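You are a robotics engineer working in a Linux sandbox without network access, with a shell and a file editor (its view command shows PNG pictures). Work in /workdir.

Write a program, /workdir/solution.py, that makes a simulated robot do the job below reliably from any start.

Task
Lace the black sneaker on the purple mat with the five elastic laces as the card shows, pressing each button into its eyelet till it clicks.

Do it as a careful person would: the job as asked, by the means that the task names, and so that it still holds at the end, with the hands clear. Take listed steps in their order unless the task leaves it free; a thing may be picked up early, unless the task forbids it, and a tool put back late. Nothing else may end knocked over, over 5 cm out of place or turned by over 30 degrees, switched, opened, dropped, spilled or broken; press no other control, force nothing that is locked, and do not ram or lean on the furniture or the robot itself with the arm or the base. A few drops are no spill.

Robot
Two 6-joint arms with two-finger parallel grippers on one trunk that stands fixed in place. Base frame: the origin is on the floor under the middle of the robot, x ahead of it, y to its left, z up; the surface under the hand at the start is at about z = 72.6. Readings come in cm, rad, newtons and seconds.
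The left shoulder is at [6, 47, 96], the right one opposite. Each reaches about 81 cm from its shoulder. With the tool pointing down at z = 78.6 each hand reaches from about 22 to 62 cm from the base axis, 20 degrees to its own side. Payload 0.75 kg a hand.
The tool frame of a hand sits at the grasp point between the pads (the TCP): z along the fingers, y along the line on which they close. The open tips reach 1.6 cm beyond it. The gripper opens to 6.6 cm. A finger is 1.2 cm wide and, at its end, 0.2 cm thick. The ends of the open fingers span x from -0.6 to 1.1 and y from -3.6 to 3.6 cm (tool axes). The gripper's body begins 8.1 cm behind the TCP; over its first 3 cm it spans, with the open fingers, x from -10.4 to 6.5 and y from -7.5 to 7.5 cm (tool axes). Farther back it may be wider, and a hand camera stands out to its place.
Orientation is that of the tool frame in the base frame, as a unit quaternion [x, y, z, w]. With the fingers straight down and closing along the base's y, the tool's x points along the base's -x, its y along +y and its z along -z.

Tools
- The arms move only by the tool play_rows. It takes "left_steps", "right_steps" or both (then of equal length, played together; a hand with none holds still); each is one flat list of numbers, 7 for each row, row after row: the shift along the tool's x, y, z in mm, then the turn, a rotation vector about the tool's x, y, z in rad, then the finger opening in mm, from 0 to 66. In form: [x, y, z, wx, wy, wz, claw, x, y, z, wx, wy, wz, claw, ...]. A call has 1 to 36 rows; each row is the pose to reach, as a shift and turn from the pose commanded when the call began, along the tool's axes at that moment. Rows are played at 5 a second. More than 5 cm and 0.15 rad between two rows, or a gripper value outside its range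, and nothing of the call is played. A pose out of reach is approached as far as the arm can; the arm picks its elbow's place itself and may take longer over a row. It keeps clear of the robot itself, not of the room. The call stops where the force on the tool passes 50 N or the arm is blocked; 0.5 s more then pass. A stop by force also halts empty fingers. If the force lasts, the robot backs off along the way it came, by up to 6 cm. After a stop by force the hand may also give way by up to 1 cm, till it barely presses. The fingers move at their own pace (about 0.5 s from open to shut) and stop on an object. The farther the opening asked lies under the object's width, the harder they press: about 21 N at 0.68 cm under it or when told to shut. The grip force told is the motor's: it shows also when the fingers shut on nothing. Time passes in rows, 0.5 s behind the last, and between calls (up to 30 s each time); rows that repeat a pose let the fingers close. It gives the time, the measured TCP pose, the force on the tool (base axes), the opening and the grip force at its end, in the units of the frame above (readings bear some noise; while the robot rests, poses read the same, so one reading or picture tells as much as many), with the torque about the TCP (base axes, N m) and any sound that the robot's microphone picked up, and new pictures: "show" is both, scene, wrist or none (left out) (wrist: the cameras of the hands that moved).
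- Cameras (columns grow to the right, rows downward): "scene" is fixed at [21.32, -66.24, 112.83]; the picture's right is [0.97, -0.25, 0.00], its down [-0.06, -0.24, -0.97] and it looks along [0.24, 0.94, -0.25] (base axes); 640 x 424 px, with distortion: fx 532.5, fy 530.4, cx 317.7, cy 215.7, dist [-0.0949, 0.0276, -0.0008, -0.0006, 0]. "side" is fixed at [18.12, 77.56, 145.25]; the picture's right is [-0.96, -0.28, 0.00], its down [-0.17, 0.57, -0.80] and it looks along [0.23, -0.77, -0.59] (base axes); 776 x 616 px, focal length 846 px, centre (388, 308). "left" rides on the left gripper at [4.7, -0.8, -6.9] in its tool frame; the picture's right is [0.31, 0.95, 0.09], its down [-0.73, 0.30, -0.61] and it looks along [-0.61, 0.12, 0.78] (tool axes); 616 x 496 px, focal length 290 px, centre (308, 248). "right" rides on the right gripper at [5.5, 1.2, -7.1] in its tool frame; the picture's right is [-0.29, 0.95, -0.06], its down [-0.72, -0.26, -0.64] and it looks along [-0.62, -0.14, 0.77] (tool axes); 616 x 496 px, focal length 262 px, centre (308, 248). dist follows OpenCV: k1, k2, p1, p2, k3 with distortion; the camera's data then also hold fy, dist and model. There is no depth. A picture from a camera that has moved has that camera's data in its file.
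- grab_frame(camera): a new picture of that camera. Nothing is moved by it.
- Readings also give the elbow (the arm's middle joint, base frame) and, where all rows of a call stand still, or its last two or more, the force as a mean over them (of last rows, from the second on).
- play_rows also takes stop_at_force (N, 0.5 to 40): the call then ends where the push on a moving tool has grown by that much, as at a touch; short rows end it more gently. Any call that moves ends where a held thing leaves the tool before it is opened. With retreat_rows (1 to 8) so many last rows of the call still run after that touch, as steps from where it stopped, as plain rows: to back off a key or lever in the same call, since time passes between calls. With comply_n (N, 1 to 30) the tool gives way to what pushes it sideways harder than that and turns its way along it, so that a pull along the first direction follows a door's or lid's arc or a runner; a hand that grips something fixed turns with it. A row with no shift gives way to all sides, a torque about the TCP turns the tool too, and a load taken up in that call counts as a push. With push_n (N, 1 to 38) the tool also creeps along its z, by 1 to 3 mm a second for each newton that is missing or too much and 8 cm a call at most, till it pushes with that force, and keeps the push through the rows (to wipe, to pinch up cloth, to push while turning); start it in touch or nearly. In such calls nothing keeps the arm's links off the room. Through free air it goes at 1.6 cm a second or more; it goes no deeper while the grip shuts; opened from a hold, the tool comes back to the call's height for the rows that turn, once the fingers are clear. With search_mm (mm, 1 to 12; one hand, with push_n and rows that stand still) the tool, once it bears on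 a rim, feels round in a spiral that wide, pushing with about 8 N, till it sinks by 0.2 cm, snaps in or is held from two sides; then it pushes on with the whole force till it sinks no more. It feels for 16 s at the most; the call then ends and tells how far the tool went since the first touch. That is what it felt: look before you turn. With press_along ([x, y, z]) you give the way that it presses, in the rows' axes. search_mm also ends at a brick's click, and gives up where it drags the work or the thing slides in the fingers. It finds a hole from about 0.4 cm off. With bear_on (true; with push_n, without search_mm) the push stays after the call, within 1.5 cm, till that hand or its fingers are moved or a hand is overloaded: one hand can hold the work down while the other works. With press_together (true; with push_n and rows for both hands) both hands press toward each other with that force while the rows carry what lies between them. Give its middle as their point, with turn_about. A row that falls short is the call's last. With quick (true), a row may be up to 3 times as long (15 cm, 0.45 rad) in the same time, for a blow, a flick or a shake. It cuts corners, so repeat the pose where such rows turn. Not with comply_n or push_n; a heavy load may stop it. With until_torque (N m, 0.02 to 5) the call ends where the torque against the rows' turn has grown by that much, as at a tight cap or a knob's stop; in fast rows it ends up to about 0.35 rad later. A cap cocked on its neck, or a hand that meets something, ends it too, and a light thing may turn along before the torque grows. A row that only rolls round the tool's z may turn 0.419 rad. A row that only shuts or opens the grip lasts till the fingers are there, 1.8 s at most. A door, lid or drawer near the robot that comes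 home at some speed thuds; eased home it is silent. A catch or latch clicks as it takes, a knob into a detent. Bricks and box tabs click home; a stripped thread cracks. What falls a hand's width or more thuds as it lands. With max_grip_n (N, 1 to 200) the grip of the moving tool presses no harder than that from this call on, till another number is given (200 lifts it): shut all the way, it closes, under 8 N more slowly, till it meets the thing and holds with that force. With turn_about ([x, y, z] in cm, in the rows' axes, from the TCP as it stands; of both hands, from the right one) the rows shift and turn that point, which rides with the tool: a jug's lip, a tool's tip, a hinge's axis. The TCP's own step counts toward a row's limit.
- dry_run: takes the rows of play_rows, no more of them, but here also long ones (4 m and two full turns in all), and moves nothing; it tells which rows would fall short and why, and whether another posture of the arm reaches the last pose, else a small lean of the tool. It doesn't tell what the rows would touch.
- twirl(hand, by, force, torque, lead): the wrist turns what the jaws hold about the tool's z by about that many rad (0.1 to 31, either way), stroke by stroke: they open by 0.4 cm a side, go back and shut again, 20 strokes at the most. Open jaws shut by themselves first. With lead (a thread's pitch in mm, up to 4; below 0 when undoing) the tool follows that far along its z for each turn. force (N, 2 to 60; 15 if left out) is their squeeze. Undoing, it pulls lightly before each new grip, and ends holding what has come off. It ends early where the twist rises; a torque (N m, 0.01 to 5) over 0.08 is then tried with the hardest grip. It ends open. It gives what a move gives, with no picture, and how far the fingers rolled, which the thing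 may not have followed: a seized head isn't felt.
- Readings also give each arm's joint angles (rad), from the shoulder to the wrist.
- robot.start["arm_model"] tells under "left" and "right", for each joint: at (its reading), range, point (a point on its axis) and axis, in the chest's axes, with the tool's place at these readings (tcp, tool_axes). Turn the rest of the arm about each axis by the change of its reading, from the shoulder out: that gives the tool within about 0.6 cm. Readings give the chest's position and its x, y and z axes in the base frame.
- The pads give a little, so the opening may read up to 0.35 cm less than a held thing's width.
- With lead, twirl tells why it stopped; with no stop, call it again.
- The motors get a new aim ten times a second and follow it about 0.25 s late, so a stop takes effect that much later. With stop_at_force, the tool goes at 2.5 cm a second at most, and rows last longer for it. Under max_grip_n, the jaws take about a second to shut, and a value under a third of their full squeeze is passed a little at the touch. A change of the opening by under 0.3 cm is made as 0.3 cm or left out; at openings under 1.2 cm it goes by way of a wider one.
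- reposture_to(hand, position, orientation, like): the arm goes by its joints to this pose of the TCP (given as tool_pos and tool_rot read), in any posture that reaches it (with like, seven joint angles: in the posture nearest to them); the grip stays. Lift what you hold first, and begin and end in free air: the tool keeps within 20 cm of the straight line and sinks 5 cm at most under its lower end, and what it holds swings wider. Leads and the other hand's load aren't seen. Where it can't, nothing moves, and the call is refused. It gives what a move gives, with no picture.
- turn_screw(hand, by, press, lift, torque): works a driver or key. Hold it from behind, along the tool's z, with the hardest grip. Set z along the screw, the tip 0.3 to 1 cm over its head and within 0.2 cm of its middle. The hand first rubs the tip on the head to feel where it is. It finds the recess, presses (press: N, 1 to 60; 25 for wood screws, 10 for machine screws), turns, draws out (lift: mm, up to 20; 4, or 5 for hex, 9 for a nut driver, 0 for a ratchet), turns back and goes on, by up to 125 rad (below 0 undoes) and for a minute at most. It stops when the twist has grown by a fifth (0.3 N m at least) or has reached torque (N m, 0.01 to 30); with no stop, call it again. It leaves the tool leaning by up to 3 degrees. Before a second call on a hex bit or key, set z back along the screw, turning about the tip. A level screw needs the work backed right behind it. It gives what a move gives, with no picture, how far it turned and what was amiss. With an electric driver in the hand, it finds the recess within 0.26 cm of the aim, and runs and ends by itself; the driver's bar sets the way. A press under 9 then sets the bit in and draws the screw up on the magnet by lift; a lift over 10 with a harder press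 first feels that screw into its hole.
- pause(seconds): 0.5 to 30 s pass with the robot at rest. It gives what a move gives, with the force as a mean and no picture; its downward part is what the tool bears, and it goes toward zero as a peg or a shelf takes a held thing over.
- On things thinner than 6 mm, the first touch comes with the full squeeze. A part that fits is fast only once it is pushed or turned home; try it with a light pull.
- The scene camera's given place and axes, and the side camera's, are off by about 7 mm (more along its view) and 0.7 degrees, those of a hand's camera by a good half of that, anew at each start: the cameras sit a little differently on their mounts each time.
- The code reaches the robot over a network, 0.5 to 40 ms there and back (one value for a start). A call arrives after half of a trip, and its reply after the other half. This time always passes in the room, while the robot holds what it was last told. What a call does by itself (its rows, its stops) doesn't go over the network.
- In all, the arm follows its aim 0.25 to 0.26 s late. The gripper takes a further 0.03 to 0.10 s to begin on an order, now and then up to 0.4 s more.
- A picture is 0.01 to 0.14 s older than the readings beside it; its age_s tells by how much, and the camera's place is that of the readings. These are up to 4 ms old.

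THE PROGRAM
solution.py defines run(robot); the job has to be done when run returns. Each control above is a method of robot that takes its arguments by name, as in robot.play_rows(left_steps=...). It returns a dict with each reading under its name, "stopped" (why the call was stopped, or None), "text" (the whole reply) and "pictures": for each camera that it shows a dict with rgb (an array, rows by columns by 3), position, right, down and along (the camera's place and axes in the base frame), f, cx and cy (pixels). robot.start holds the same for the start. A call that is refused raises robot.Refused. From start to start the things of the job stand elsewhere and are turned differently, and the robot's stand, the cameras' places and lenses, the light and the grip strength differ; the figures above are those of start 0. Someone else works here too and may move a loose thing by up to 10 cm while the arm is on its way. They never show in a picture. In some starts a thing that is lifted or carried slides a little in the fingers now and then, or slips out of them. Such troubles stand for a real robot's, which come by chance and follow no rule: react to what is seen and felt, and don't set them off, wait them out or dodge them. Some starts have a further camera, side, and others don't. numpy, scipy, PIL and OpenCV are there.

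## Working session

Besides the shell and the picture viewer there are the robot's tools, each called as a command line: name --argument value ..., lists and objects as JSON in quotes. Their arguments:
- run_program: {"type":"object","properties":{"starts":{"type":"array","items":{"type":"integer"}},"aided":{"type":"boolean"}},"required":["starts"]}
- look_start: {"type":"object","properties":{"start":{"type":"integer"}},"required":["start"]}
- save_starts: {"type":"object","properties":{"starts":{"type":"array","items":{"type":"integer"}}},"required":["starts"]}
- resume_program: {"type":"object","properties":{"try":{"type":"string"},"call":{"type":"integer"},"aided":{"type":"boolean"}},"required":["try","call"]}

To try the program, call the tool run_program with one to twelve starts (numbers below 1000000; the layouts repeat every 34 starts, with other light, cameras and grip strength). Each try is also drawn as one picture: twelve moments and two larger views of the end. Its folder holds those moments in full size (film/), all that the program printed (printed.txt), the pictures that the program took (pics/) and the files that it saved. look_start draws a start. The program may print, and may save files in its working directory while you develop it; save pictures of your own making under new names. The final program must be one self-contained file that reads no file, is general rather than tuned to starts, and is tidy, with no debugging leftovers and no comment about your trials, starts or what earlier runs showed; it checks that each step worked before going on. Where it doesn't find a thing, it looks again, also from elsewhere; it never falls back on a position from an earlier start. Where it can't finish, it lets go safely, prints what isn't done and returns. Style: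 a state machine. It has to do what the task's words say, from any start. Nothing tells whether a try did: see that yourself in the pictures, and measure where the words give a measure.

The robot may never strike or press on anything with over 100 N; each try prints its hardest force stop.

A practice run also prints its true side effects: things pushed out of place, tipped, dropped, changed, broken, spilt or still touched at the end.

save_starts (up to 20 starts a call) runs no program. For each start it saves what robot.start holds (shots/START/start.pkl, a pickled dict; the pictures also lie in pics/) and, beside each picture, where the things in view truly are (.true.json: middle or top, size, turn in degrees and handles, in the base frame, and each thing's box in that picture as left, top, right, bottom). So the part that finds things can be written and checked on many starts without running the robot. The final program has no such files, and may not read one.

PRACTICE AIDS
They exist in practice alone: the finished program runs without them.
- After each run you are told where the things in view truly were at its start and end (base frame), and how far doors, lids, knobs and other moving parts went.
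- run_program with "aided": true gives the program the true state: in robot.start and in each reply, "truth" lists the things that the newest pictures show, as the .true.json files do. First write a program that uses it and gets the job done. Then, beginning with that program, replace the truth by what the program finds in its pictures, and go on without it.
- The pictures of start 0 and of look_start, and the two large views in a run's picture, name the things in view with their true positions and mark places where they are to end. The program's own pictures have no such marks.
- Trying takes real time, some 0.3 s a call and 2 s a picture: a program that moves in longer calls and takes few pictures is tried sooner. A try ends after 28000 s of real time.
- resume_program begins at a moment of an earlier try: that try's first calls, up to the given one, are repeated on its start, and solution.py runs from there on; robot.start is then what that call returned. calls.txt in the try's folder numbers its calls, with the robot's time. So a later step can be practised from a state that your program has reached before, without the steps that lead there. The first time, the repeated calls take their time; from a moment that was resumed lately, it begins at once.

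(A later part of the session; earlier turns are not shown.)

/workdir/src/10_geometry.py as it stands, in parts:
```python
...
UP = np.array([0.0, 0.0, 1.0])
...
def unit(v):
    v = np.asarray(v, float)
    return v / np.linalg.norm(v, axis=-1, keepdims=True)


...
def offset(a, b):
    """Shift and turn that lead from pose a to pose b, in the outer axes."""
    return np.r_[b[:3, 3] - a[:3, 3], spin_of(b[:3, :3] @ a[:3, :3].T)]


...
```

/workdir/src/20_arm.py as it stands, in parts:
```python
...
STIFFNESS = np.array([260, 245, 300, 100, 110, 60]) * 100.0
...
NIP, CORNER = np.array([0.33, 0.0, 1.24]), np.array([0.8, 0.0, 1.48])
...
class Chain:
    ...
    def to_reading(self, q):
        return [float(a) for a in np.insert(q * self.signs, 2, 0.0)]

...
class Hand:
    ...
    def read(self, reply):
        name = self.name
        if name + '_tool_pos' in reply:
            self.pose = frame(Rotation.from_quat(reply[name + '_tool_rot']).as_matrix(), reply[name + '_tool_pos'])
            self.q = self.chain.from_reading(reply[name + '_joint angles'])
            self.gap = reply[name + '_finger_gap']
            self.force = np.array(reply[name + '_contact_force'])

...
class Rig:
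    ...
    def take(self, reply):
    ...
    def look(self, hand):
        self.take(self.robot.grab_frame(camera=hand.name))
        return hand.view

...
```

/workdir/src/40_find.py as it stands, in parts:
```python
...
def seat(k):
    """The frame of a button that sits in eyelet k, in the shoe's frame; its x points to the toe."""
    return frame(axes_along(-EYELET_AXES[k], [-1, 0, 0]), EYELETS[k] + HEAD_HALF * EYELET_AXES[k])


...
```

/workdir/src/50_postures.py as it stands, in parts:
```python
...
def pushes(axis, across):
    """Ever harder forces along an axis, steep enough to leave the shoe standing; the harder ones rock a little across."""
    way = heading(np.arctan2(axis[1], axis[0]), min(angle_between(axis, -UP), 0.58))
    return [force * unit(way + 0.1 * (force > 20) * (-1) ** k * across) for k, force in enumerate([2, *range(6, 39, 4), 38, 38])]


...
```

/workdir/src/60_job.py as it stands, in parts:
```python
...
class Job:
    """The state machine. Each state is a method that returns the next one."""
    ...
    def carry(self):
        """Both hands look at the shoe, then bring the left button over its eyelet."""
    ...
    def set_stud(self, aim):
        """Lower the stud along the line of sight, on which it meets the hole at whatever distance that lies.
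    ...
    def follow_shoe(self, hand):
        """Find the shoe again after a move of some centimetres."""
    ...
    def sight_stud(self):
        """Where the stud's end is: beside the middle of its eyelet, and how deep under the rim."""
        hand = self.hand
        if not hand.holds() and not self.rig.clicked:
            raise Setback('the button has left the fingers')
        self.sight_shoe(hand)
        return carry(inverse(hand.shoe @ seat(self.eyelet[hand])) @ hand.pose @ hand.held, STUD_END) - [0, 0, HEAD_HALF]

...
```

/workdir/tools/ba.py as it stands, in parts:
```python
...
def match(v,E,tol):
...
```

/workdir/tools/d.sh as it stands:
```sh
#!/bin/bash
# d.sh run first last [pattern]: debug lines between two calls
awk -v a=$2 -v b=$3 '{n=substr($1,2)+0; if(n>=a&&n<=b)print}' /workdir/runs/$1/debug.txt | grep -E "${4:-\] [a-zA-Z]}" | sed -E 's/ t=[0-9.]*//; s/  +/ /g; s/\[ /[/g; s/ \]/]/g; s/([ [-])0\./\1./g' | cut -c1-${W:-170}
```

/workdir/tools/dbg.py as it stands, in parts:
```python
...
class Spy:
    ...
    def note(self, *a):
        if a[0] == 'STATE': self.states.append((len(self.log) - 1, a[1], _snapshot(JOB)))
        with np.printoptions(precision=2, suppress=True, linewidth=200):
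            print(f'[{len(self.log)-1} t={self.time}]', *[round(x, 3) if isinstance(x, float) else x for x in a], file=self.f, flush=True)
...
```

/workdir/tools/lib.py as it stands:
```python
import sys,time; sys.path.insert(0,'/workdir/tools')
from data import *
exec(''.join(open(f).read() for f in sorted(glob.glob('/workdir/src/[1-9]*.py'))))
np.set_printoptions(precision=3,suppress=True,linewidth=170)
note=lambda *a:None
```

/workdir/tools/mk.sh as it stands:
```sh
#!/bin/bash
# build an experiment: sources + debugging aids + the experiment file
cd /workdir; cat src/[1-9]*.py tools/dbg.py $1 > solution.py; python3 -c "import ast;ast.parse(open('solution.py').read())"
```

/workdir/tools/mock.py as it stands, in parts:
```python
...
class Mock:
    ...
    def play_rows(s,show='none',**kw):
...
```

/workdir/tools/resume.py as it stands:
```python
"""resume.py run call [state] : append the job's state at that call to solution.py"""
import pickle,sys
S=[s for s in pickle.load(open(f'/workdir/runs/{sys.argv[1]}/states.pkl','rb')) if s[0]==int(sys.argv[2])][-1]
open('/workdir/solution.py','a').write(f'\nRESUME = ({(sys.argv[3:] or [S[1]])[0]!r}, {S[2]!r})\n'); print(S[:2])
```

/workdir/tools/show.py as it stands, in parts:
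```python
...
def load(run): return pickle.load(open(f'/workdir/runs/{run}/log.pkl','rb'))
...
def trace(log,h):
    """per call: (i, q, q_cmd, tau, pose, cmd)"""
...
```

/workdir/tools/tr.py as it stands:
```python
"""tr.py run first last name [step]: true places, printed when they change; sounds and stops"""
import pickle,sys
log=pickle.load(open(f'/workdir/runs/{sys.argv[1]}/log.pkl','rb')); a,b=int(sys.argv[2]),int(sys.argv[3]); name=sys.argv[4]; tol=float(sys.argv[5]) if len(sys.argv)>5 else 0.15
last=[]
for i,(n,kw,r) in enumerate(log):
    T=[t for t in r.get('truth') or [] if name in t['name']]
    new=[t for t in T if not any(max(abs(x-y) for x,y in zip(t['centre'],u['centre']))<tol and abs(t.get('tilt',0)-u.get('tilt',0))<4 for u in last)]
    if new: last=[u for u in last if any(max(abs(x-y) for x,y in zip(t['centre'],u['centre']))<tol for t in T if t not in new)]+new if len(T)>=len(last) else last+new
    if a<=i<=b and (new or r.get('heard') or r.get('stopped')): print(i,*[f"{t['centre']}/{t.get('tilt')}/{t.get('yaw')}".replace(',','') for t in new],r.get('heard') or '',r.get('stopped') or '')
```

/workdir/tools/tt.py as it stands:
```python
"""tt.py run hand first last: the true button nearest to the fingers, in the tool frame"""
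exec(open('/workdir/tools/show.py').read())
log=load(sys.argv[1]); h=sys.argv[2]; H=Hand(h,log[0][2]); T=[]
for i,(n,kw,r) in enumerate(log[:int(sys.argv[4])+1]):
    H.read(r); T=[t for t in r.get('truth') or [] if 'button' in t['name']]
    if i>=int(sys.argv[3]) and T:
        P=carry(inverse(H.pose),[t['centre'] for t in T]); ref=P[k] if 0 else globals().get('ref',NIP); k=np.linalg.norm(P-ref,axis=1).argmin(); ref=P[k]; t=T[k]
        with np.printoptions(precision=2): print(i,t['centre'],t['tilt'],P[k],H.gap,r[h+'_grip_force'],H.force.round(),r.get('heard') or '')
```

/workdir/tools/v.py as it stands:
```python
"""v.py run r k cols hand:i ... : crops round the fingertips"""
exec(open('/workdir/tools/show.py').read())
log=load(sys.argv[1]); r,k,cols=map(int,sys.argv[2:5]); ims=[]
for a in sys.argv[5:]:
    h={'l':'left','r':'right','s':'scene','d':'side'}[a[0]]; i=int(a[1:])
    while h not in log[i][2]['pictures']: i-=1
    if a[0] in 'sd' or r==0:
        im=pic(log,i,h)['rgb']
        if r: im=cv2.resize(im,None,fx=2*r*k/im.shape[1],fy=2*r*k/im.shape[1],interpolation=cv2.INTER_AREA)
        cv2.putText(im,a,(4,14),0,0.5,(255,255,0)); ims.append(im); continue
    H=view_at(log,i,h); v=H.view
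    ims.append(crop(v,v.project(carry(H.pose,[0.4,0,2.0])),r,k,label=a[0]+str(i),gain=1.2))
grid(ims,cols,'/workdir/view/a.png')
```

```bash
cd /workdir && cat tools/x1.py tools/x0.py tools/ed.py; ls runs; sed -n 26,34p runs/020_start36/calls.txt | cut -c1-150; python3 -c "
import pickle
for r in ('020_start36','020_start41'): print([s[:2] for s in pickle.load(open(f'runs/{r}/states.pkl','rb'))][:24])"
```

```text
_rng = np.random.default_rng(1)
_press = Job.press
def press(self):
    rig, hand = self.rig, self.hand
    rig.clicked = False
    a = _rng.uniform(0, 6.28); aim = 0.27 * np.array([np.cos(a), np.sin(a)])
    landing = self.set_stud(aim)
    axis = (hand.shoe @ seat(self.eyelet[hand]))[:3, 2]
    along = hand.command[:3, :3].T @ unit(pushes(axis)[0])
    rep = rig.take(rig.robot.play_rows(**{hand.name + '_steps': [0.0] * 7 * 3}, push_n=20, search_mm=4, press_along=[float(x) for x in along], show='wrist'))
    note('SEARCH', landing, rep['stopped'], rep.get('heard'), {k: v for k, v in rep.items() if k not in ('text', 'truth', 'pictures', 'stopped') and not k.startswith(('left', 'right', 'chest'))})
    note('after', self.sight_stud(), hand.force, hand.q)
    before = hand.pose
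    rep = rig.take(rig.robot.play_rows(**{hand.name + '_steps': [0.0] * 7 * 2}, show='wrist'))
    note('still', offset(before, hand.pose), hand.force, rep['stopped'])
    torque = hand.chain.jacobian(hand.q).T @ np.r_[hand.force, 100 * np.array(rep[hand.name + '_wrist_torque'])]
    note('torque', -torque / STIFFNESS, hand.lag(hand.q, 0))
    return None
Job.press = press
MOST_SETBACKS = 3
def sub(p,*pairs):
    p='/workdir/'+p; s=open(p).read()
    for a,b in pairs:
        assert a in s,(p,a)
        s=s.replace(a,b)
    open(p,'w').write(s)
def span(p,a,b,new):
    p='/workdir/'+p; s=open(p).read(); i=s.index(a); j=s.index(b,i); open(p,'w').write(s[:i]+new+s[j:])
G,A,V,F,P,J=['src/%s.py'%n for n in ('10_geometry','20_arm','30_vision','40_find','50_postures','60_job')]
003_start0
004_start0
005_start0
006_start11
006_start18
006_start4
006_start7
007_start1
007_start19
007_start2
007_start28
007_start29
007_start9
008_start9
009_start9
010_start9
011_start9
012_start11
012_start3
012_start4
013_start4
014_start4
015_start4
016_start2
016_start9
017_start35
017_start36
017_start38
017_start41
017_start45
017_start63
018_start35
018_start36
018_start38
018_start41
019_start36
019_start41
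020_start36
020_start41
26 66.8 s play_rows
27 67.8 s play_rows
28 68.9 s play_rows
29 69.8 s play_rows
30 70.9 s play_rows
31 71.8 s play_rows
32 72.8 s play_rows
33 73.8 s play_rows
34 74.8 s play_rows
[(0, 'calibrate'), (1, 'survey'), (4, 'choose'), (4, 'locate_block'), (5, 'pick'), (12, 'offer'), (14, 'catch'), (21, 'carry'), (24, 'press'), (195, 'stamp'), (203, 'recover'), (207, 'offer'), (209, 'catch'), (216, 'carry'), (219, 'press'), (278, 'stamp'), (286, 'recover'), (290, 'offer'), (292, 'catch'), (301, 'carry'), (304, 'press'), (335, 'let_go'), (339, 'turn_in'), (341, 'press')]
[(0, 'calibrate'), (1, 'survey'), (4, 'choose'), (4, 'locate_block'), (5, 'pick'), (12, 'offer'), (14, 'catch'), (23, 'carry'), (26, 'press'), (41, 'let_go'), (45, 'turn_in'), (47, 'press'), (60, 'let_go'), (64, 'choose'), (64, 'pick'), (71, 'offer'), (73, 'catch'), (82, 'carry'), (85, 'press'), (110, 'let_go'), (114, 'turn_in'), (116, 'press'), (174, 'stamp'), (183, 'recover')]
```

```bash
cd /workdir && cat > tools/x1.py <<'E'

def press(self):
    rig, hand = self.rig, self.hand
    rig.clicked = False
    S = hand.name + '_steps'
    for n, (a, wide) in enumerate([(0, 4), (1.6, 4), (3.1, 5), (4.7, 5), (0.8, 7), (3.9, 7)]):
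        aim = np.array([0.06, 0]) + 0.3 * np.array([np.cos(a), np.sin(a)])
        landing = self.set_stud(aim)
        axis = (hand.shoe @ seat(self.eyelet[hand]))[:3, 2]
        along = hand.command[:3, :3].T @ unit(pushes(axis, UP)[0])
        rep = rig.take(rig.robot.play_rows(**{S: [0.0] * 7 * 3}, push_n=10, search_mm=wide, press_along=[float(x) for x in along], show='wrist'))
        note('SEARCH', landing, wide, rep['stopped'], rep.get('heard'), {k: v for k, v in rep.items() if k not in ('text', 'truth', 'pictures', 'stopped') and not k.startswith(('left', 'right', 'chest'))})
        if n == 0: note(rep['text'].replace('\n', ' | ')[-500:])
        note('after', self.sight_stud(), hand.force)
        before = hand.pose
        rep = rig.take(rig.robot.play_rows(**{S: [0.0] * 7 * 2}, show='wrist'))
        note('still', offset(before, hand.pose), hand.force, rep['stopped'])
        if rig.clicked: return None
        up = hand.command[:3, :3].T @ unit(UP - axis)
        rep = rig.take(rig.robot.play_rows(**{S: [float(x) for d in (3, 6, 9, 12, 15, 15) for x in (*(d * up), 0, 0, 0, 0)]}, show='wrist'))
        note('lifted', offset(before, hand.pose), hand.force)
        pose = hand.pose
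        rig.take(rig.robot.reposture_to(hand=hand.name, position=[float(x) for x in pose[:3, 3]], orientation=[float(x) for x in Rotation.from_matrix(pose[:3, :3]).as_quat()], like=hand.chain.to_reading(hand.q)))
        hand.command = pose
        rig.look(hand); self.follow_shoe(hand)
    return None
Job.press = press
MOST_SETBACKS = -5
E
tools/mk.sh tools/x1.py && python3 tools/resume.py 020_start41 26
```

```text
(26, 'press')
```

resume_program --try "020_start41" --call 26 --aided true

```text
start 41: the program ran to its end; ended at 240 s after 69 calls; force stops 0; side effects: blue lace a is still touched; blue lace b is still touched; blue lace is still touched; picture: runs/021_start41/film.png
truly, at the start (base frame, cm): white elastic lace middle [42.0, 13.0, 74.8]; white lace button middle [41.8, 15.1, 74.6], turned -85.0 degrees; white lace button middle [42.2, 10.9, 74.6], turned -85.0 degrees; orange elastic lace middle [35.0, 12.4, 74.8]; orange lace button middle [34.8, 14.9, 74.6], turned -85.0 degrees; orange lace button middle [35.2, 9.9, 74.6], turned -85.0 degrees; orange elastic lace middle [45.5, 13.3, 74.8]; orange lace button middle [45.3, 15.8, 74.6], turned -85.0 degrees; orange lace button middle [45.7, 10.7, 74.6], turned -85.0 degrees; blue elastic lace middle [49.0, 13.5, 74.8]; blue lace button middle [48.7, 16.3, 74.6], turned -85.0 degrees; blue lace button middle [49.2, 10.8, 74.6], turned -85.0 degrees; blue elastic lace middle [38.5, 12.7, 74.8]; blue lace button middle [38.3, 15.4, 74.6], turned -85.0 degrees; blue lace button middle [38.7, 10.0, 74.6], turned -85.0 degrees; lasted sneaker middle [42.8, -5.7, 78.1], turned 175.0 degrees
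truly, at the end (base frame, cm): white elastic lace middle [41.9, 13.3, 74.8]; white lace button middle [41.8, 15.4, 74.6], turned -86.0 degrees; white lace button middle [42.1, 11.2, 74.6], turned -86.0 degrees; orange elastic lace middle [34.9, 12.8, 74.8]; orange lace button middle [34.7, 15.3, 74.6], turned -84.0 degrees; orange lace button middle [35.2, 10.2, 74.6], turned -86.0 degrees; orange elastic lace middle [45.4, 13.5, 74.8]; orange lace button middle [45.2, 16.1, 74.6], turned -86.0 degrees; orange lace button middle [45.6, 11.0, 74.6], turned -86.0 degrees; blue elastic lace middle [48.9, 13.8, 74.8]; blue lace button middle [48.7, 16.5, 74.6], turned -86.0 degrees; blue lace button middle [49.1, 11.1, 74.6], turned -86.0 degrees; blue elastic lace middle [41.9, -4.6, 84.0]; blue lace button middle [40.7, -1.9, 82.5], turned -54.0 degrees; blue lace button middle [42.9, -7.1, 85.3], turned 18.0 degrees; lasted sneaker middle [40.2, -5.3, 78.1], turned -154.0 degrees
```

```bash
cd /workdir; W=600 tools/d.sh 021_start41 0 100 'SEARCH|after|still|lifted|time_s|left|STATE|SETB' | grep -v -E 'shoe left|held left'; python3 tools/tr.py 021_start41 0 100 sneaker 0.15
```

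```text
[2] STATE press
[10] SEARCH [.22 -.13] 4 None None {'time_s': 94.7, 'the left tool went since the first touch': [-.07, -.46, -.31]}
[10] .3, 2.6] | right_mean force: [-9.36, -7.48, 2.25] | right_wrist_torque: [-.08, .24, .13] | right_finger_gap: .95 | right_grip_force: 33.2 | right_joint angles: [.667, .51, .0, 1.634, .644, .625, .269] | right_elbow: [21.61, -34.71, 119.29] | left joints allow a turn about the tool's z of: [4.363, -1.745] | the left tool went since the first touch: [-.07, -.46, -.31] | chest position: [-.02, .01, 95.99] | chest axes: [[1.0, .0, .0002], [.0, 1.0, .0001], [-.0002, -.0001, 1.0]]
[10] after [.3 -.02 .44] [-.4 -.2 15.4]
[11] still [-.01 . . . -. -.] [-2.7 .9 13.9] None
[12] lifted [-.23 .34 .02 .01 .01 -.] [10. -16.6 6.1]
[14] follow left [-.29 .35 .03 . -.01 .01] [0, 1, 2, 3, 8] [] 2.43 2.784
[20] SEARCH [.36 -.17] 4 None None {'time_s': 122.4, 'the left tool went since the first touch': [.48, -.61, -.16]}
[20] after [.21 -.06 .33] [-14. 11.8 13.]
[21] still [.01 -.01 . . . .] [-13.5 11.8 11.9] None
[22] lifted [. .13 .03 . .01 .] [4.5 -12.5 1.3]
[24] follow left [-.06 .11 . -. -. .] [0, 1, 2, 3, 8] [] 2.655 3.034
[32] SEARCH [-.16 .05] 5 None None {'time_s': 152.3, 'the left tool went since the first touch': [.13, -.88, -.35]}
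[32] after [-.15 .03 .35] [-15.7 13. 14.4]
[33] still [.02 -.01 -.01 -. . -.] [-15.3 12.1 15.] None
[34] lifted [.01 .13 .04 . .01 .] [7.1 -15.8 2.6]
[36] follow left [-.03 .13 .01 -. . .] [1, 2, 3, 4, 8] [] 2.425 2.631
[43] SEARCH [.1 -.39] 5 None None {'time_s': 181.4, 'the left tool went since the first touch': [.4, -.74, -.48]}
[43] after [.14 -.03 .33] [-6.3 12.6 13.7]
[44] still [. -.01 . . . .] [-6. 12.6 13.4] None
[45] lifted [-.16 .1 . .01 .01 .] [10.7 -10.5 3.4]
[47] follow left [-.2 .08 .03 . -. .] [1, 2, 3, 8] [] 2.19 2.619
[55] SEARCH [.34 .06] 7 stopped in row 3 (left hand): it sank and bears again, or is held from two sides; the commanded pose is now the measured one None {'time_s': 208.2, 'the left tool went since the first touch': [.85, -.87, -.15], 'stopped in row 3 (left hand)': 'it sank and bears again, or is held from two sides; the commanded pose is now the measured one'}
[55] after [.08 -.03 .26] [.4 -3.6 -1.3]
[56] still [. . . -. -. .] [2.3 -4.1 -.7] None
[57] lifted [-.3 .33 .02 .01 .01 -.] [9.3 -15.9 -7.6]
[59] follow left [-.3 .38 .04 . -. .01] [1, 2, 3, 8] [] 2.152 2.481
[65] SEARCH [-.1 -.25] 7 None None {'time_s': 235.7, 'the left tool went since the first touch': [.47, -1.07, -.48]}
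[65] after [.09 -.02 .4] [8.8 -4.1 10.3]
[66] still [-.01 . . . . -.] [7.4 -3. 11.9] None
[67] lifted [-.71 .2 .02 .01 .01 -.01] [12.9 -13.5 2.7]
[69] follow left [-.75 .2 .01 . -. .01] [1, 2, 3, 8] [] 2.063 1.867
0 [42.8 -5.7 78.1]/0/175.0  
10 [43.0 -6.2 78.1]/0/175.0  
12 [42.8 -5.9 78.1]/0/175.0  
15 [42.4 -5.1 78.1]/0/177.0  
16 [42.2 -4.7 78.1]/0/179.0  
17 [42.0 -4.3 78.1]/0/-178.0  
18 [41.8 -4.1 78.1]/0/-176.0  
20 [42.3 -4.7 78.1]/0/-177.0  
25 [41.8 -4.2 78.1]/0/-173.0  
32 [42.1 -5.0 78.1]/0/-173.0  
37 [41.6 -4.5 78.1]/0/-170.0  
38 [41.4 -4.5 78.1]/1/-168.0  
39 [41.2 -4.2 78.1]/0/-167.0  
43 [41.7 -5.2 78.1]/0/-167.0  
45 [41.5 -5.1 78.1]/0/-167.0  
48 [41.0 -4.6 78.1]/0/-164.0  
49 [40.6 -4.3 78.1]/0/-160.0  
50 [40.1 -4.1 78.1]/0/-157.0  
55 [40.7 -4.9 78.1]/0/-157.0  stopped in row 3 (left hand): it sank and bears again, or is held from two sides; the commanded pose is now the measured one
57 [40.4 -4.5 78.1]/0/-156.0  
60 [40.1 -4.2 78.1]/0/-154.0  
65 [40.9 -5.5 78.1]/0/-155.0  
67 [40.2 -5.3 78.1]/0/-154.0  
```

```bash
cd /workdir; tools/d.sh 020_start36 298 336 'grasped|touch|push|lift|stamp|STATE'; python3 tools/tt.py 020_start36 left 309 336 | cut -c1-70; python3 tools/tr.py 020_start36 0 40 sneaker 0.1; python3 tools/tr.py 020_start36 300 337 sneaker 0.1; python3 tools/v.py 020_start36 50 3 5 l29 l32 l34 l35 l37 l310 l312 l314 l317 l319 l329 l331 l332 l334 l335
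```

```text
[299] grasped left .98 [.26 -. .91] [. 21.18 .]
[301] STATE carry
[304] STATE press
[308] touch [.31 .12] [.32 .12 -.02] [-7.2 13.7 4.2]
[309] touch [-.14 -.33] [-.15 -.33 .01] [-3.6 3.2 3.9]
[310] touch [-.12 .02] [-.13 .03 .02] [-7.8 16.1 2.2]
[311] push2 [-.25 -.06 .09] [-10.8 21.8 5.1] -.07 .553
[312] push6 [-.23 -.03 .17] [-13.1 21.9 11.] -.07 .587
[313] push10 [-.01 -.05 .35] [-7.2 18. 11.5] -.117 .521
[314] push14 [-.04 -.04 .34] [-11.3 19.2 18.] -.093 .551
[315] push18 [-.04 -.09 .38] [-12.2 24.9 20.3] -.117 .539
[316] push22 [-.07 -.08 .36] [-9.7 22. 22.2] -.093 .539
[317] push26 [-.05 -.06 .37] [-8.6 16.4 26.8] -.117 .522
[318] push30 [-.04 -.04 .37] [-12.3 26.8 26.9] -.093 .55
[319] push34 [-.04 -.1 .37] [-13.6 32.1 32.] -.093 .537
[320] lift 1 .047 .022 [-2.4 3.8 -3.3]
[321] lift 3 .024 .024 [-2.4 3.9 -4.6]
[322] lift 5 .107 .512 [-5. 6.9 -1.4]
[323] lift 7 1.414 2.764 [-.9 2. -.2]
[328] touch [-.01 -.06] [.26 -.1 -.29] [2.6 -3.4 .1]
[329] touch [.14 -.04] [.14 -.04 -.] [.8 -4.4 5.7]
[330] push2 [.02 -.07 .16] [-10.6 20.8 4.6] -.093 .565
[331] push6 [-.02 -.01 .17] [-11.7 22.5 10.] -.093 .534
[332] push10 [-.06 -.04 .36] [-12.3 24.4 13.9] -.117 .527
[333] push14 [-.03 -.1 .35] [-6.9 11.6 18.5] -.117 .515
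[334] push18 [-.03 -.08 .33] [-7. 15.1 18.] -.093 .551
[335] push22 [-.09 -.06 .74] [-10.5 21.1 22.6] -.236 .574
[335] STATE let_go
309 [43.8, -12.4, 82.8] 36 [-0.2   0.87  1.38] 0.98 21.0 [-4.  3.  4.]
310 [43.8, -12.2, 82.6] 36 [-0.25  0.81  1.48] 0.98 20.7 [-8. 16.  2.]
311 [43.9, -12.3, 82.5] 36 [-0.21  0.88  1.5 ] 0.98 20.9 [-11.  22.   
312 [43.9, -12.4, 82.5] 35 [-0.23  0.84  1.45] 0.98 20.7 [-13.  22.  1
313 [43.8, -12.5, 82.1] 35 [-0.2   0.9   1.43] 0.98 21.5 [-7. 18. 12.]
314 [43.8, -12.6, 82.1] 35 [-0.16  0.85  1.43] 0.98 21.7 [-11.  19.  1
315 [43.9, -12.6, 82.1] 36 [-0.24  0.92  1.42] 0.98 21.1 [-12.  25.  2
316 [43.9, -12.7, 82.1] 36 [-0.2   0.93  1.4 ] 0.98 21.2 [-10.  22.  2
317 [43.9, -12.7, 82.1] 36 [-0.21  0.93  1.38] 0.98 20.9 [-9. 16. 27.]
318 [44.0, -12.9, 82.1] 36 [-0.26  0.91  1.41] 0.98 21.1 [-12.  27.  2
319 [44.0, -13.1, 82.1] 36 [-0.2   0.86  1.42] 0.98 21.0 [-14.  32.  3
320 [44.0, -13.0, 82.1] 36 [-0.2   0.85  1.46] 0.98 20.8 [-2.  4. -3.]
321 [44.0, -12.9, 82.1] 35 [-0.22  0.86  1.48] 0.98 20.5 [-2.  4. -5.]
322 [44.0, -13.0, 82.6] 35 [-0.15  0.82  1.46] 0.98 20.9 [-5.  7. -1.]
323 [44.3, -13.5, 84.8] 36 [-0.1   0.84  1.46] 0.98 21.1 [-1.  2. -0.]
324 [43.3, -11.9, 83.7] 32 [0.01 0.7  1.49] 0.98 21.5 [ 10. -22.  -1.]
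325 [43.5, -12.2, 83.0] 32 [-0.1   0.77  1.51] 0.98 21.1 [ 1. -4.  4.]
326 [43.7, -12.2, 83.2] 32 [-0.13  0.77  1.44] 0.98 21.3 [  6. -14.   
327 [43.6, -12.2, 83.1] 33 [-0.13  0.78  1.45] 0.98 21.2 [ 10. -21.   
328 [43.5, -12.3, 82.8] 33 [-0.07  0.81  1.52] 0.98 20.8 [ 3. -3.  0.]
329 [43.7, -12.3, 82.6] 33 [-0.17  0.85  1.47] 0.98 21.2 [ 1. -4.  6.]
330 [43.8, -12.4, 82.5] 33 [-0.13  0.84  1.42] 0.98 21.0 [-11.  21.   
331 [43.9, -12.5, 82.3] 33 [-0.11  0.8   1.44] 0.98 20.9 [-12.  22.  1
332 [44.0, -12.7, 82.1] 33 [-0.1   0.83  1.46] 0.98 21.0 [-12.  24.  1
333 [44.0, -12.8, 82.1] 34 [-0.08  0.87  1.44] 0.98 21.1 [-7. 12. 18.]
334 [44.1, -13.0, 82.1] 34 [-0.13  0.79  1.46] 0.99 21.0 [-7. 15. 18.]
335 [44.2, -13.0, 81.9] 34 [-0.25  0.88  1.31] 1.02 21.1 [-10.  21.  2
336 [44.3, -13.1, 81.9] 34 [-0.26  0.85  1.31] 1.01 20.9 [-14.  24.   
0 [41.8 -15.8 77.7]/0/177.0  
316 [42.2 -15.6 77.7]/0/-175.0  
318 [42.2 -15.8 77.7]/0/-175.0  
322 [42.3 -15.7 78.0]/3/-174.0  
323 [42.2 -15.5 77.7]/0/-174.0  
333 [42.3 -15.7 77.7]/0/-174.0  
334 [42.4 -15.8 77.7]/0/-174.0  
335 snap 
336 [42.5 -15.9 77.7]/0/-174.0  
```

View /workdir/view/a.png

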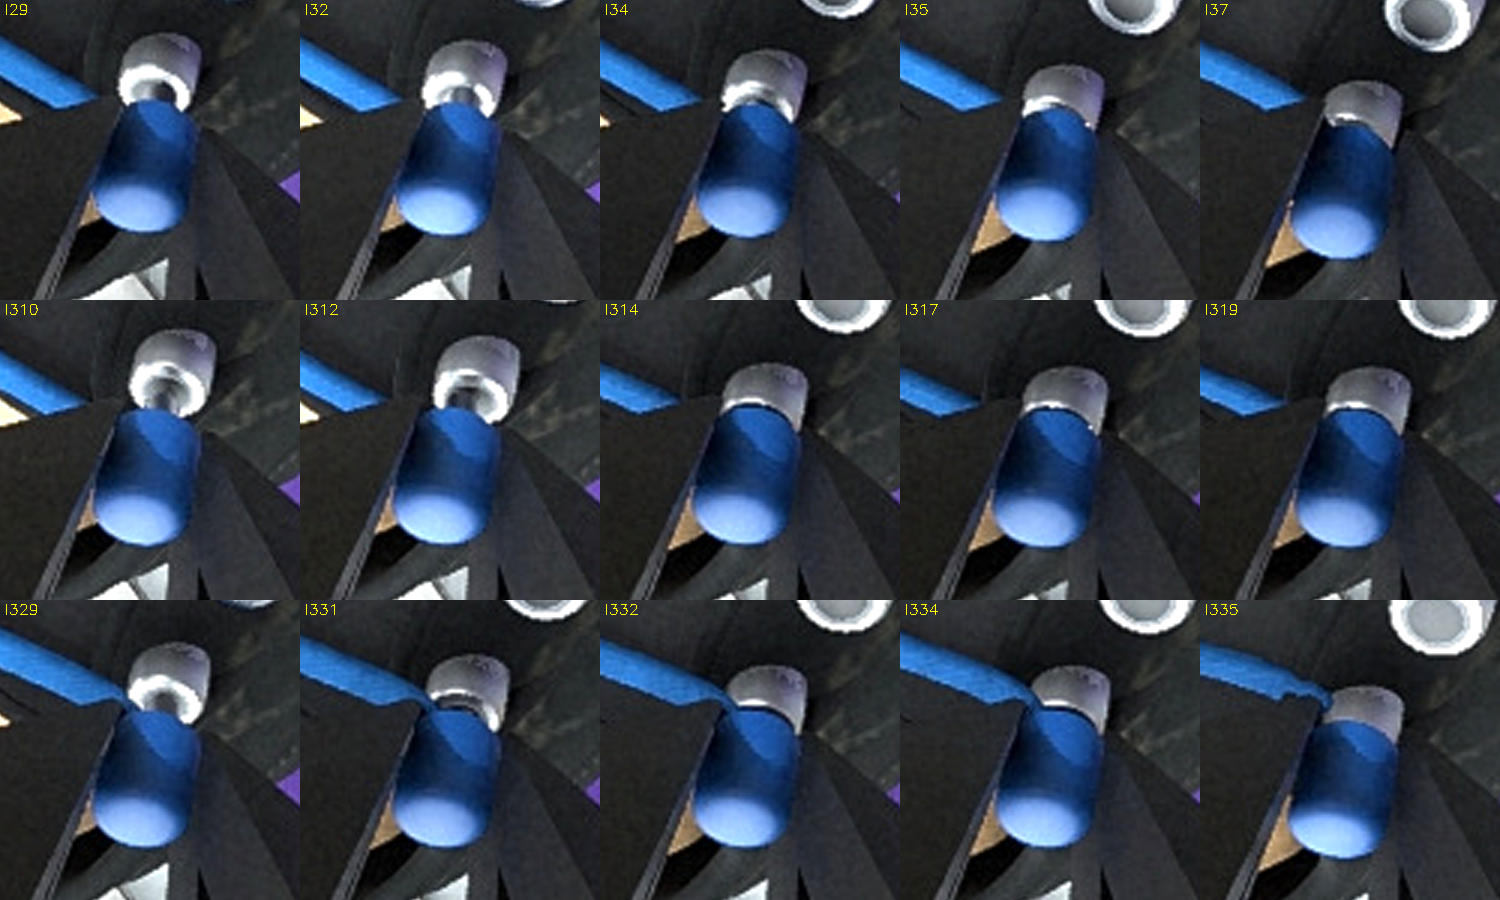

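```bash
cd /workdir && cat tools/plot.py | head -40; cat > /tmp/a.py <<'E'
exec(open('/workdir/tools/show.py').read())
import re
run='020_start36'; log=load(run)
T={t[0]:t for t in trace(log,'left')}
for i in [*range(25,34),*range(305,314)]:
    _,q,qc,tau,pose,cmd=T[i]; q0=T[i-1][1]
    print(i,len(log[i][1]['left_steps'])//7,'moved',np.round((q-q0)*1000).astype(int),'lag',np.round((qc-q)*1000,1), 'nip',(carry(pose,NIP)-carry(T[i-1][4],NIP)).round(2))
E
python3 /tmp/a.py
```

```text
import numpy as np, cv2
COL=[(200,0,0),(0,130,0),(0,0,220),(200,120,0),(150,0,150),(0,150,150),(0,0,0)]
def panel(series,title='',w=600,h=300,line=True):
    im=np.full((h,w,3),255,np.uint8)
    X=np.concatenate([np.asarray(s[0],float) for s in series]);Y=np.concatenate([np.asarray(s[1],float) for s in series])
    x0,x1,y0,y1=np.nanmin(X),np.nanmax(X)+1e-9,np.nanmin(Y),np.nanmax(Y)+1e-9
    f=lambda x,y:(int(50+(x-x0)/(x1-x0)*(w-60)),int(h-20-(y-y0)/(y1-y0)*(h-40)))
    for t in np.linspace(0,1,5):
        y=y0+t*(y1-y0);x=x0+t*(x1-x0)
        cv2.line(im,f(x0,y),f(x1,y),(225,225,225));cv2.putText(im,f'{y:.3g}',(0,f(x0,y)[1]),0,0.4,(0,0,0));cv2.putText(im,f'{x:.3g}',(f(x,y0)[0]-15,h-4),0,0.4,(0,0,0))
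    for k,(x,y) in enumerate(series):
        P=[f(a,b) for a,b in zip(x,y) if np.isfinite(a+b)]
        for i,p in enumerate(P):
            cv2.circle(im,p,2,COL[k%7],-1)
            if i and line: cv2.line(im,P[i-1],p,COL[k%7])
    cv2.putText(im,title,(60,14),0,0.5,(0,0,0)); return im
def grid(ims,cols,out):
    h=max(i.shape[0] for i in ims);w=max(i.shape[1] for i in ims)
    M=np.zeros((h*((len(ims)+cols-1)//cols),w*cols,3),np.uint8)
    for i,im in enumerate(ims): M[i//cols*h:i//cols*h+im.shape[0],i%cols*w:i%cols*w+im.shape[1]]=im
    cv2.imwrite(out,M[...,::-1])
25 3 moved [-14  10   7  49 -15 -40] lag [-2.4  5.1 17.2  6.7 -8.  -8.5] nip [-0.48 -0.32 -0.71]
26 3 moved [ -6  13   0  42 -18 -37] lag [ -0.6   6.8   2.    0.7 -11.5  -8.2] nip [ 0.06 -0.22 -0.41]
27 2 moved [ -3   3  -1  21  -9 -24] lag [-1.6  6.9  0.2 -0.6 -4.5 -3.7] nip [ 0.02 -0.14 -0.01]
28 2 moved [ 0  5  0  2 -8 -4] lag [  2.4   8.9  -2.8   8.9  -8.  -15.1] nip [ 0.01 -0.08 -0.28]
29 2 moved [ 2  4 -6  3  0 -5] lag [  4.6   9.3   0.8  12.5 -15.8 -17. ] nip [ 0.13  0.01 -0.01]
30 2 moved [  0   0   2  13  -4 -17] lag [  1.9  10.8   0.7 -10.6  -8.8  10.7] nip [ 0.09 -0.01  0.02]
31 2 moved [ 0  2  2 -4 -8  3] lag [-1.7 17.6  4.   4.3 -4.2 -9.3] nip [-0.05 -0.08 -0.11]
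32 2 moved [ 0  1  0  2 -4 -7] lag [-1.8 27.2  8.9 -2.3 -7.1  0.7] nip [ 0.03 -0.01 -0.03]
33 2 moved [  3   0   2  -5 -10   5] lag [ -8.8  36.3   9.6   2.7  -1.2 -11.3] nip [ 0.07 -0.07 -0.09]
305 3 moved [-18  17   0  56   1 -60] lag [  2.3  10.7  11.7  11.9 -13.8  -8.6] nip [-0.53 -0.24 -0.96]
306 3 moved [ -2  18  -8  35 -15 -29] lag [  2.    9.5  -0.2  14.1 -15.4 -14.9] nip [ 0.28 -0.26 -0.41]
307 2 moved [-3  0 -4  9  0 -9] lag [ -0.2   1.6   0.9  15.2  -8.  -19.4] nip [-0.11 -0.2   0.2 ]
308 2 moved [  0   7  -2  10  -9 -11] lag [  2.7  10.1  -1.5   8.3  -3.9 -11.8] nip [ 0.06 -0.04 -0.43]
309 2 moved [  3  10 -19  11  -7  -7] lag [  5.1   7.3   6.7  10.6  -9.2 -14.1] nip [ 0.48 -0.32  0.28]
310 2 moved [ 0  0 -1 -9 16 -1] lag [ 4.7  5.5 -0.8 -9.1  0.3  4. ] nip [-0.08  0.27 -0.19]
311 2 moved [  0   9 -13   3   3  -4] lag [  0.4   9.    6.4   2.  -10.9  -2.2] nip [ 0.12 -0.14 -0.03]
312 2 moved [-1  5 -7  4  2 -5] lag [-1.7 23.2  4.7 -1.9 -9.  -1.1] nip [ 0.01 -0.09 -0.07]
313 2 moved [ 0 11 -8  0 -4  3] lag [-5.5 25.6  8.7 -0.3 -3.7 -9.1] nip [-0.06 -0.15 -0.37]
```

```bash
cd /workdir && cat > /tmp/a.py <<'E'
exec(open('/workdir/tools/show.py').read())
import re
for run in ('018_start35','018_start38','018_start41','020_start36'):
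    log=load(run); L=[(int(m[1]),m[2]) for l in open(f'runs/{run}/debug.txt') if (m:=re.match(r'\[(\d+) t=\S+\] (aim|touch)',l))]
    S=[s for s in pickle.load(open(f'runs/{run}/states.pkl','rb')) if s[1]=='press']
    for h in ('left','right'):
        T={t[0]:t for t in trace(log,h)}; D=[[] for _ in range(6)]; last={}
        for i,_ in L:
            if h+'_steps' not in log[i][1]: continue
            ep=max(s[0] for s in S if s[0]<i)
            q,qc=T[i][1:3]; m=q-T[i-1][1]
            for j in range(6):
                if abs(m[j])>0.0015:
                    key=(ep,j,m[j]>0)
                    if key in last: D[j].append(qc[j]-q[j]-last[key])
                    last[key]=qc[j]-q[j]
        print(run,h,[f'{np.nanmedian(np.abs(d))*1000*1.05:.1f}({len(d)})' for d in D], T[max(i for i,_ in L if h+'_steps' in log[i][1])][1].round(2))
log=load('018_start35'); T={t[0]:t for t in trace(log,'left')}
for i in [*range(271,279),*range(280,286),*range(288,293)]:
    _,q,qc,tau,pose,cmd=T[i]; q0=T[i-1][1]
    print(i,'moved',np.round((q-q0)*1000).astype(int),'lag',np.round((qc-q)*1000,1),'tau',np.round(-tau/STIFFNESS*1e5,1))
E
python3 /tmp/a.py
```

```text
018_start35 left ['1.9(43)', '2.2(52)', '2.6(50)', '5.9(54)', '3.9(47)', '6.4(54)'] [-1.22  0.77  1.35  0.7   0.71 -1.71]
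018_start35 right ['2.3(10)', '1.4(14)', '2.2(10)', '6.2(12)', '3.7(10)', '6.7(12)'] [ 1.11  0.47  1.9  -0.94  0.52  1.89]
018_start38 left ['2.6(10)', '1.0(12)', '1.9(10)', '7.6(5)', '1.7(12)', '2.9(6)'] [-1.1   0.68  1.44  0.65  0.87 -1.79]
018_start38 right ['1.7(20)', '1.8(33)', '3.4(31)', '6.2(37)', '4.7(32)', '7.5(36)'] [ 1.03  0.58  1.61 -0.55  0.5   1.33]
018_start41 left ['1.5(27)', '1.9(36)', '2.7(27)', '5.8(44)', '2.8(36)', '4.9(41)'] [-1.14  0.82  1.22  0.67  0.83 -1.51]
018_start41 right ['1.7(19)', '2.6(27)', '2.2(23)', '7.3(28)', '2.9(20)', '7.5(34)'] [ 1.03  0.51  1.8  -0.86  0.55  1.79]
020_start36 left ['1.5(81)', '2.2(87)', '4.8(81)', '6.7(105)', '4.2(105)', '5.4(107)'] [-1.23  1.02  1.06  1.54  0.56 -1.96]
020_start36 right ['0.6(4)', '2.2(5)', '2.1(5)', '2.6(4)', '1.0(5)', '2.4(4)'] [ 0.45  0.39  2.16  1.92  0.44 -1.4 ]
271 moved [  5   4  14   9 -31 -17] lag [  4.3  11.8   6.  -10.6  -4.6   3.1] tau [ 0.5 11.2  8.2 -4.6  5.6  0.5]
272 moved [ 2 -9 11  2 -9 -2] lag [  2.  -29.6   7.2  -2.6  -4.4  -1.3] tau [ 7.1 -1.6 11.9 -3.5 23.6 -0.7]
273 moved [  9   0  10 -23 -26  21] lag [  3.9 -13.9  -1.1 -16.2   5.5  12.2] tau [ 4.6  3.7 12.  -4.5 18.8 -0.3]
274 moved [  0  11 -14  28   7 -17] lag [ 1.2 11.7 -5.5 -1.1  1.4 -4.1] tau [ -3.6   3.1  -7.    2.8 -14.3   1.2]
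275 moved [  3   1  -8 -28   4  26] lag [ 6.  13.4 -6.7 -6.9  0.1  1.6] tau [ -1.1   7.4  -4.4   0.8 -13.5   0. ]
276 moved [-15   9   3  79  14 -67] lag [-2.4 13.5  7.2 -8.1  4.3  0.8] tau [-1.8 13.7  8.5 -6.2  6.1  0.1]
277 moved [ 13  -9   4 -60 -14  51] lag [  5.  -25.6   7.   -6.1  -7.5  -2. ] tau [ 6.5  0.1 10.  -2.3 19.4 -0.1]
278 moved [  0   2   1   4 -11  -3] lag [ 3.  25.1 -2.  -4.7 -1.3 -4.9] tau [  1.7  20.5   1.4  -0.2 -11.    1. ]
280 moved [ -2 -11  -1   2   4   0] lag [  0.7 -26.2  -4.5  -6.    3.7   2.9] tau [ 5.  -4.7  7.4 -1.1 17.8  0. ]
281 moved [-19 -12  15   7  36 -19] lag [ -0.5 -26.9   2.7 -10.9   1.1   3.7] tau [ 4.7 -4.   7.2 -2.4 19.  -1.1]
282 moved [  9  12  -7  -4 -22   4] lag [ 4.9 10.8 -1.3 -8.  -9.7  4.2] tau [ -1.7   2.3  -6.9   1.9 -15.4  -0.7]
283 moved [  3  -7   6 -17   0  19] lag [  3.4 -25.1   4.7  -3.9   1.1  -1. ] tau [ 4.9 -1.6 11.6 -3.2 24.9  0.3]
284 moved [ 4  4 -2 -4 -7  5] lag [  2.9  14.1  -9.3 -11.9  -1.1   8.6] tau [ -3.4   0.5  -8.6   2.5 -15.4  -0.3]
285 moved [ 1  3 -2  0 -2  4] lag [  3.5  17.6 -11.7  -2.2   6.1   0.4] tau [ -1.3   5.6  -3.3   1.8 -10.3   1.6]
288 moved [ 0 -9  0  0  2  5] lag [ -0.9 -24.3  -4.7  -4.5   2.6  -2. ] tau [ 4.1 -5.8  3.2  0.8 11.   0.1]
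289 moved [-11  -9   2  -7  21  -7] lag [ -1.6 -26.8   2.6  -8.7   3.1   3. ] tau [ 4.5 -3.2  8.5 -2.8 20.4 -0.7]
290 moved [  5   7   0  -3 -14   2] lag [  6.4  14.7 -11.5 -14.2  -3.9  12.6] tau [ -1.2   1.7  -7.5   2.4 -16.   -0.4]
291 moved [  6   5  -7 -16  -2  17] lag [ 2.7 15.4 -7.9 -0.8 -0.3  1.3] tau [ -2.5   3.4  -6.8   1.3 -15.3  -0.4]
292 moved [ 3  6 -5  0 -2  4] lag [  5.2  15.3 -10.5 -10.3   4.6   7.8] tau [ -0.2   2.4  -7.    2.5 -15.3  -0.2]
```

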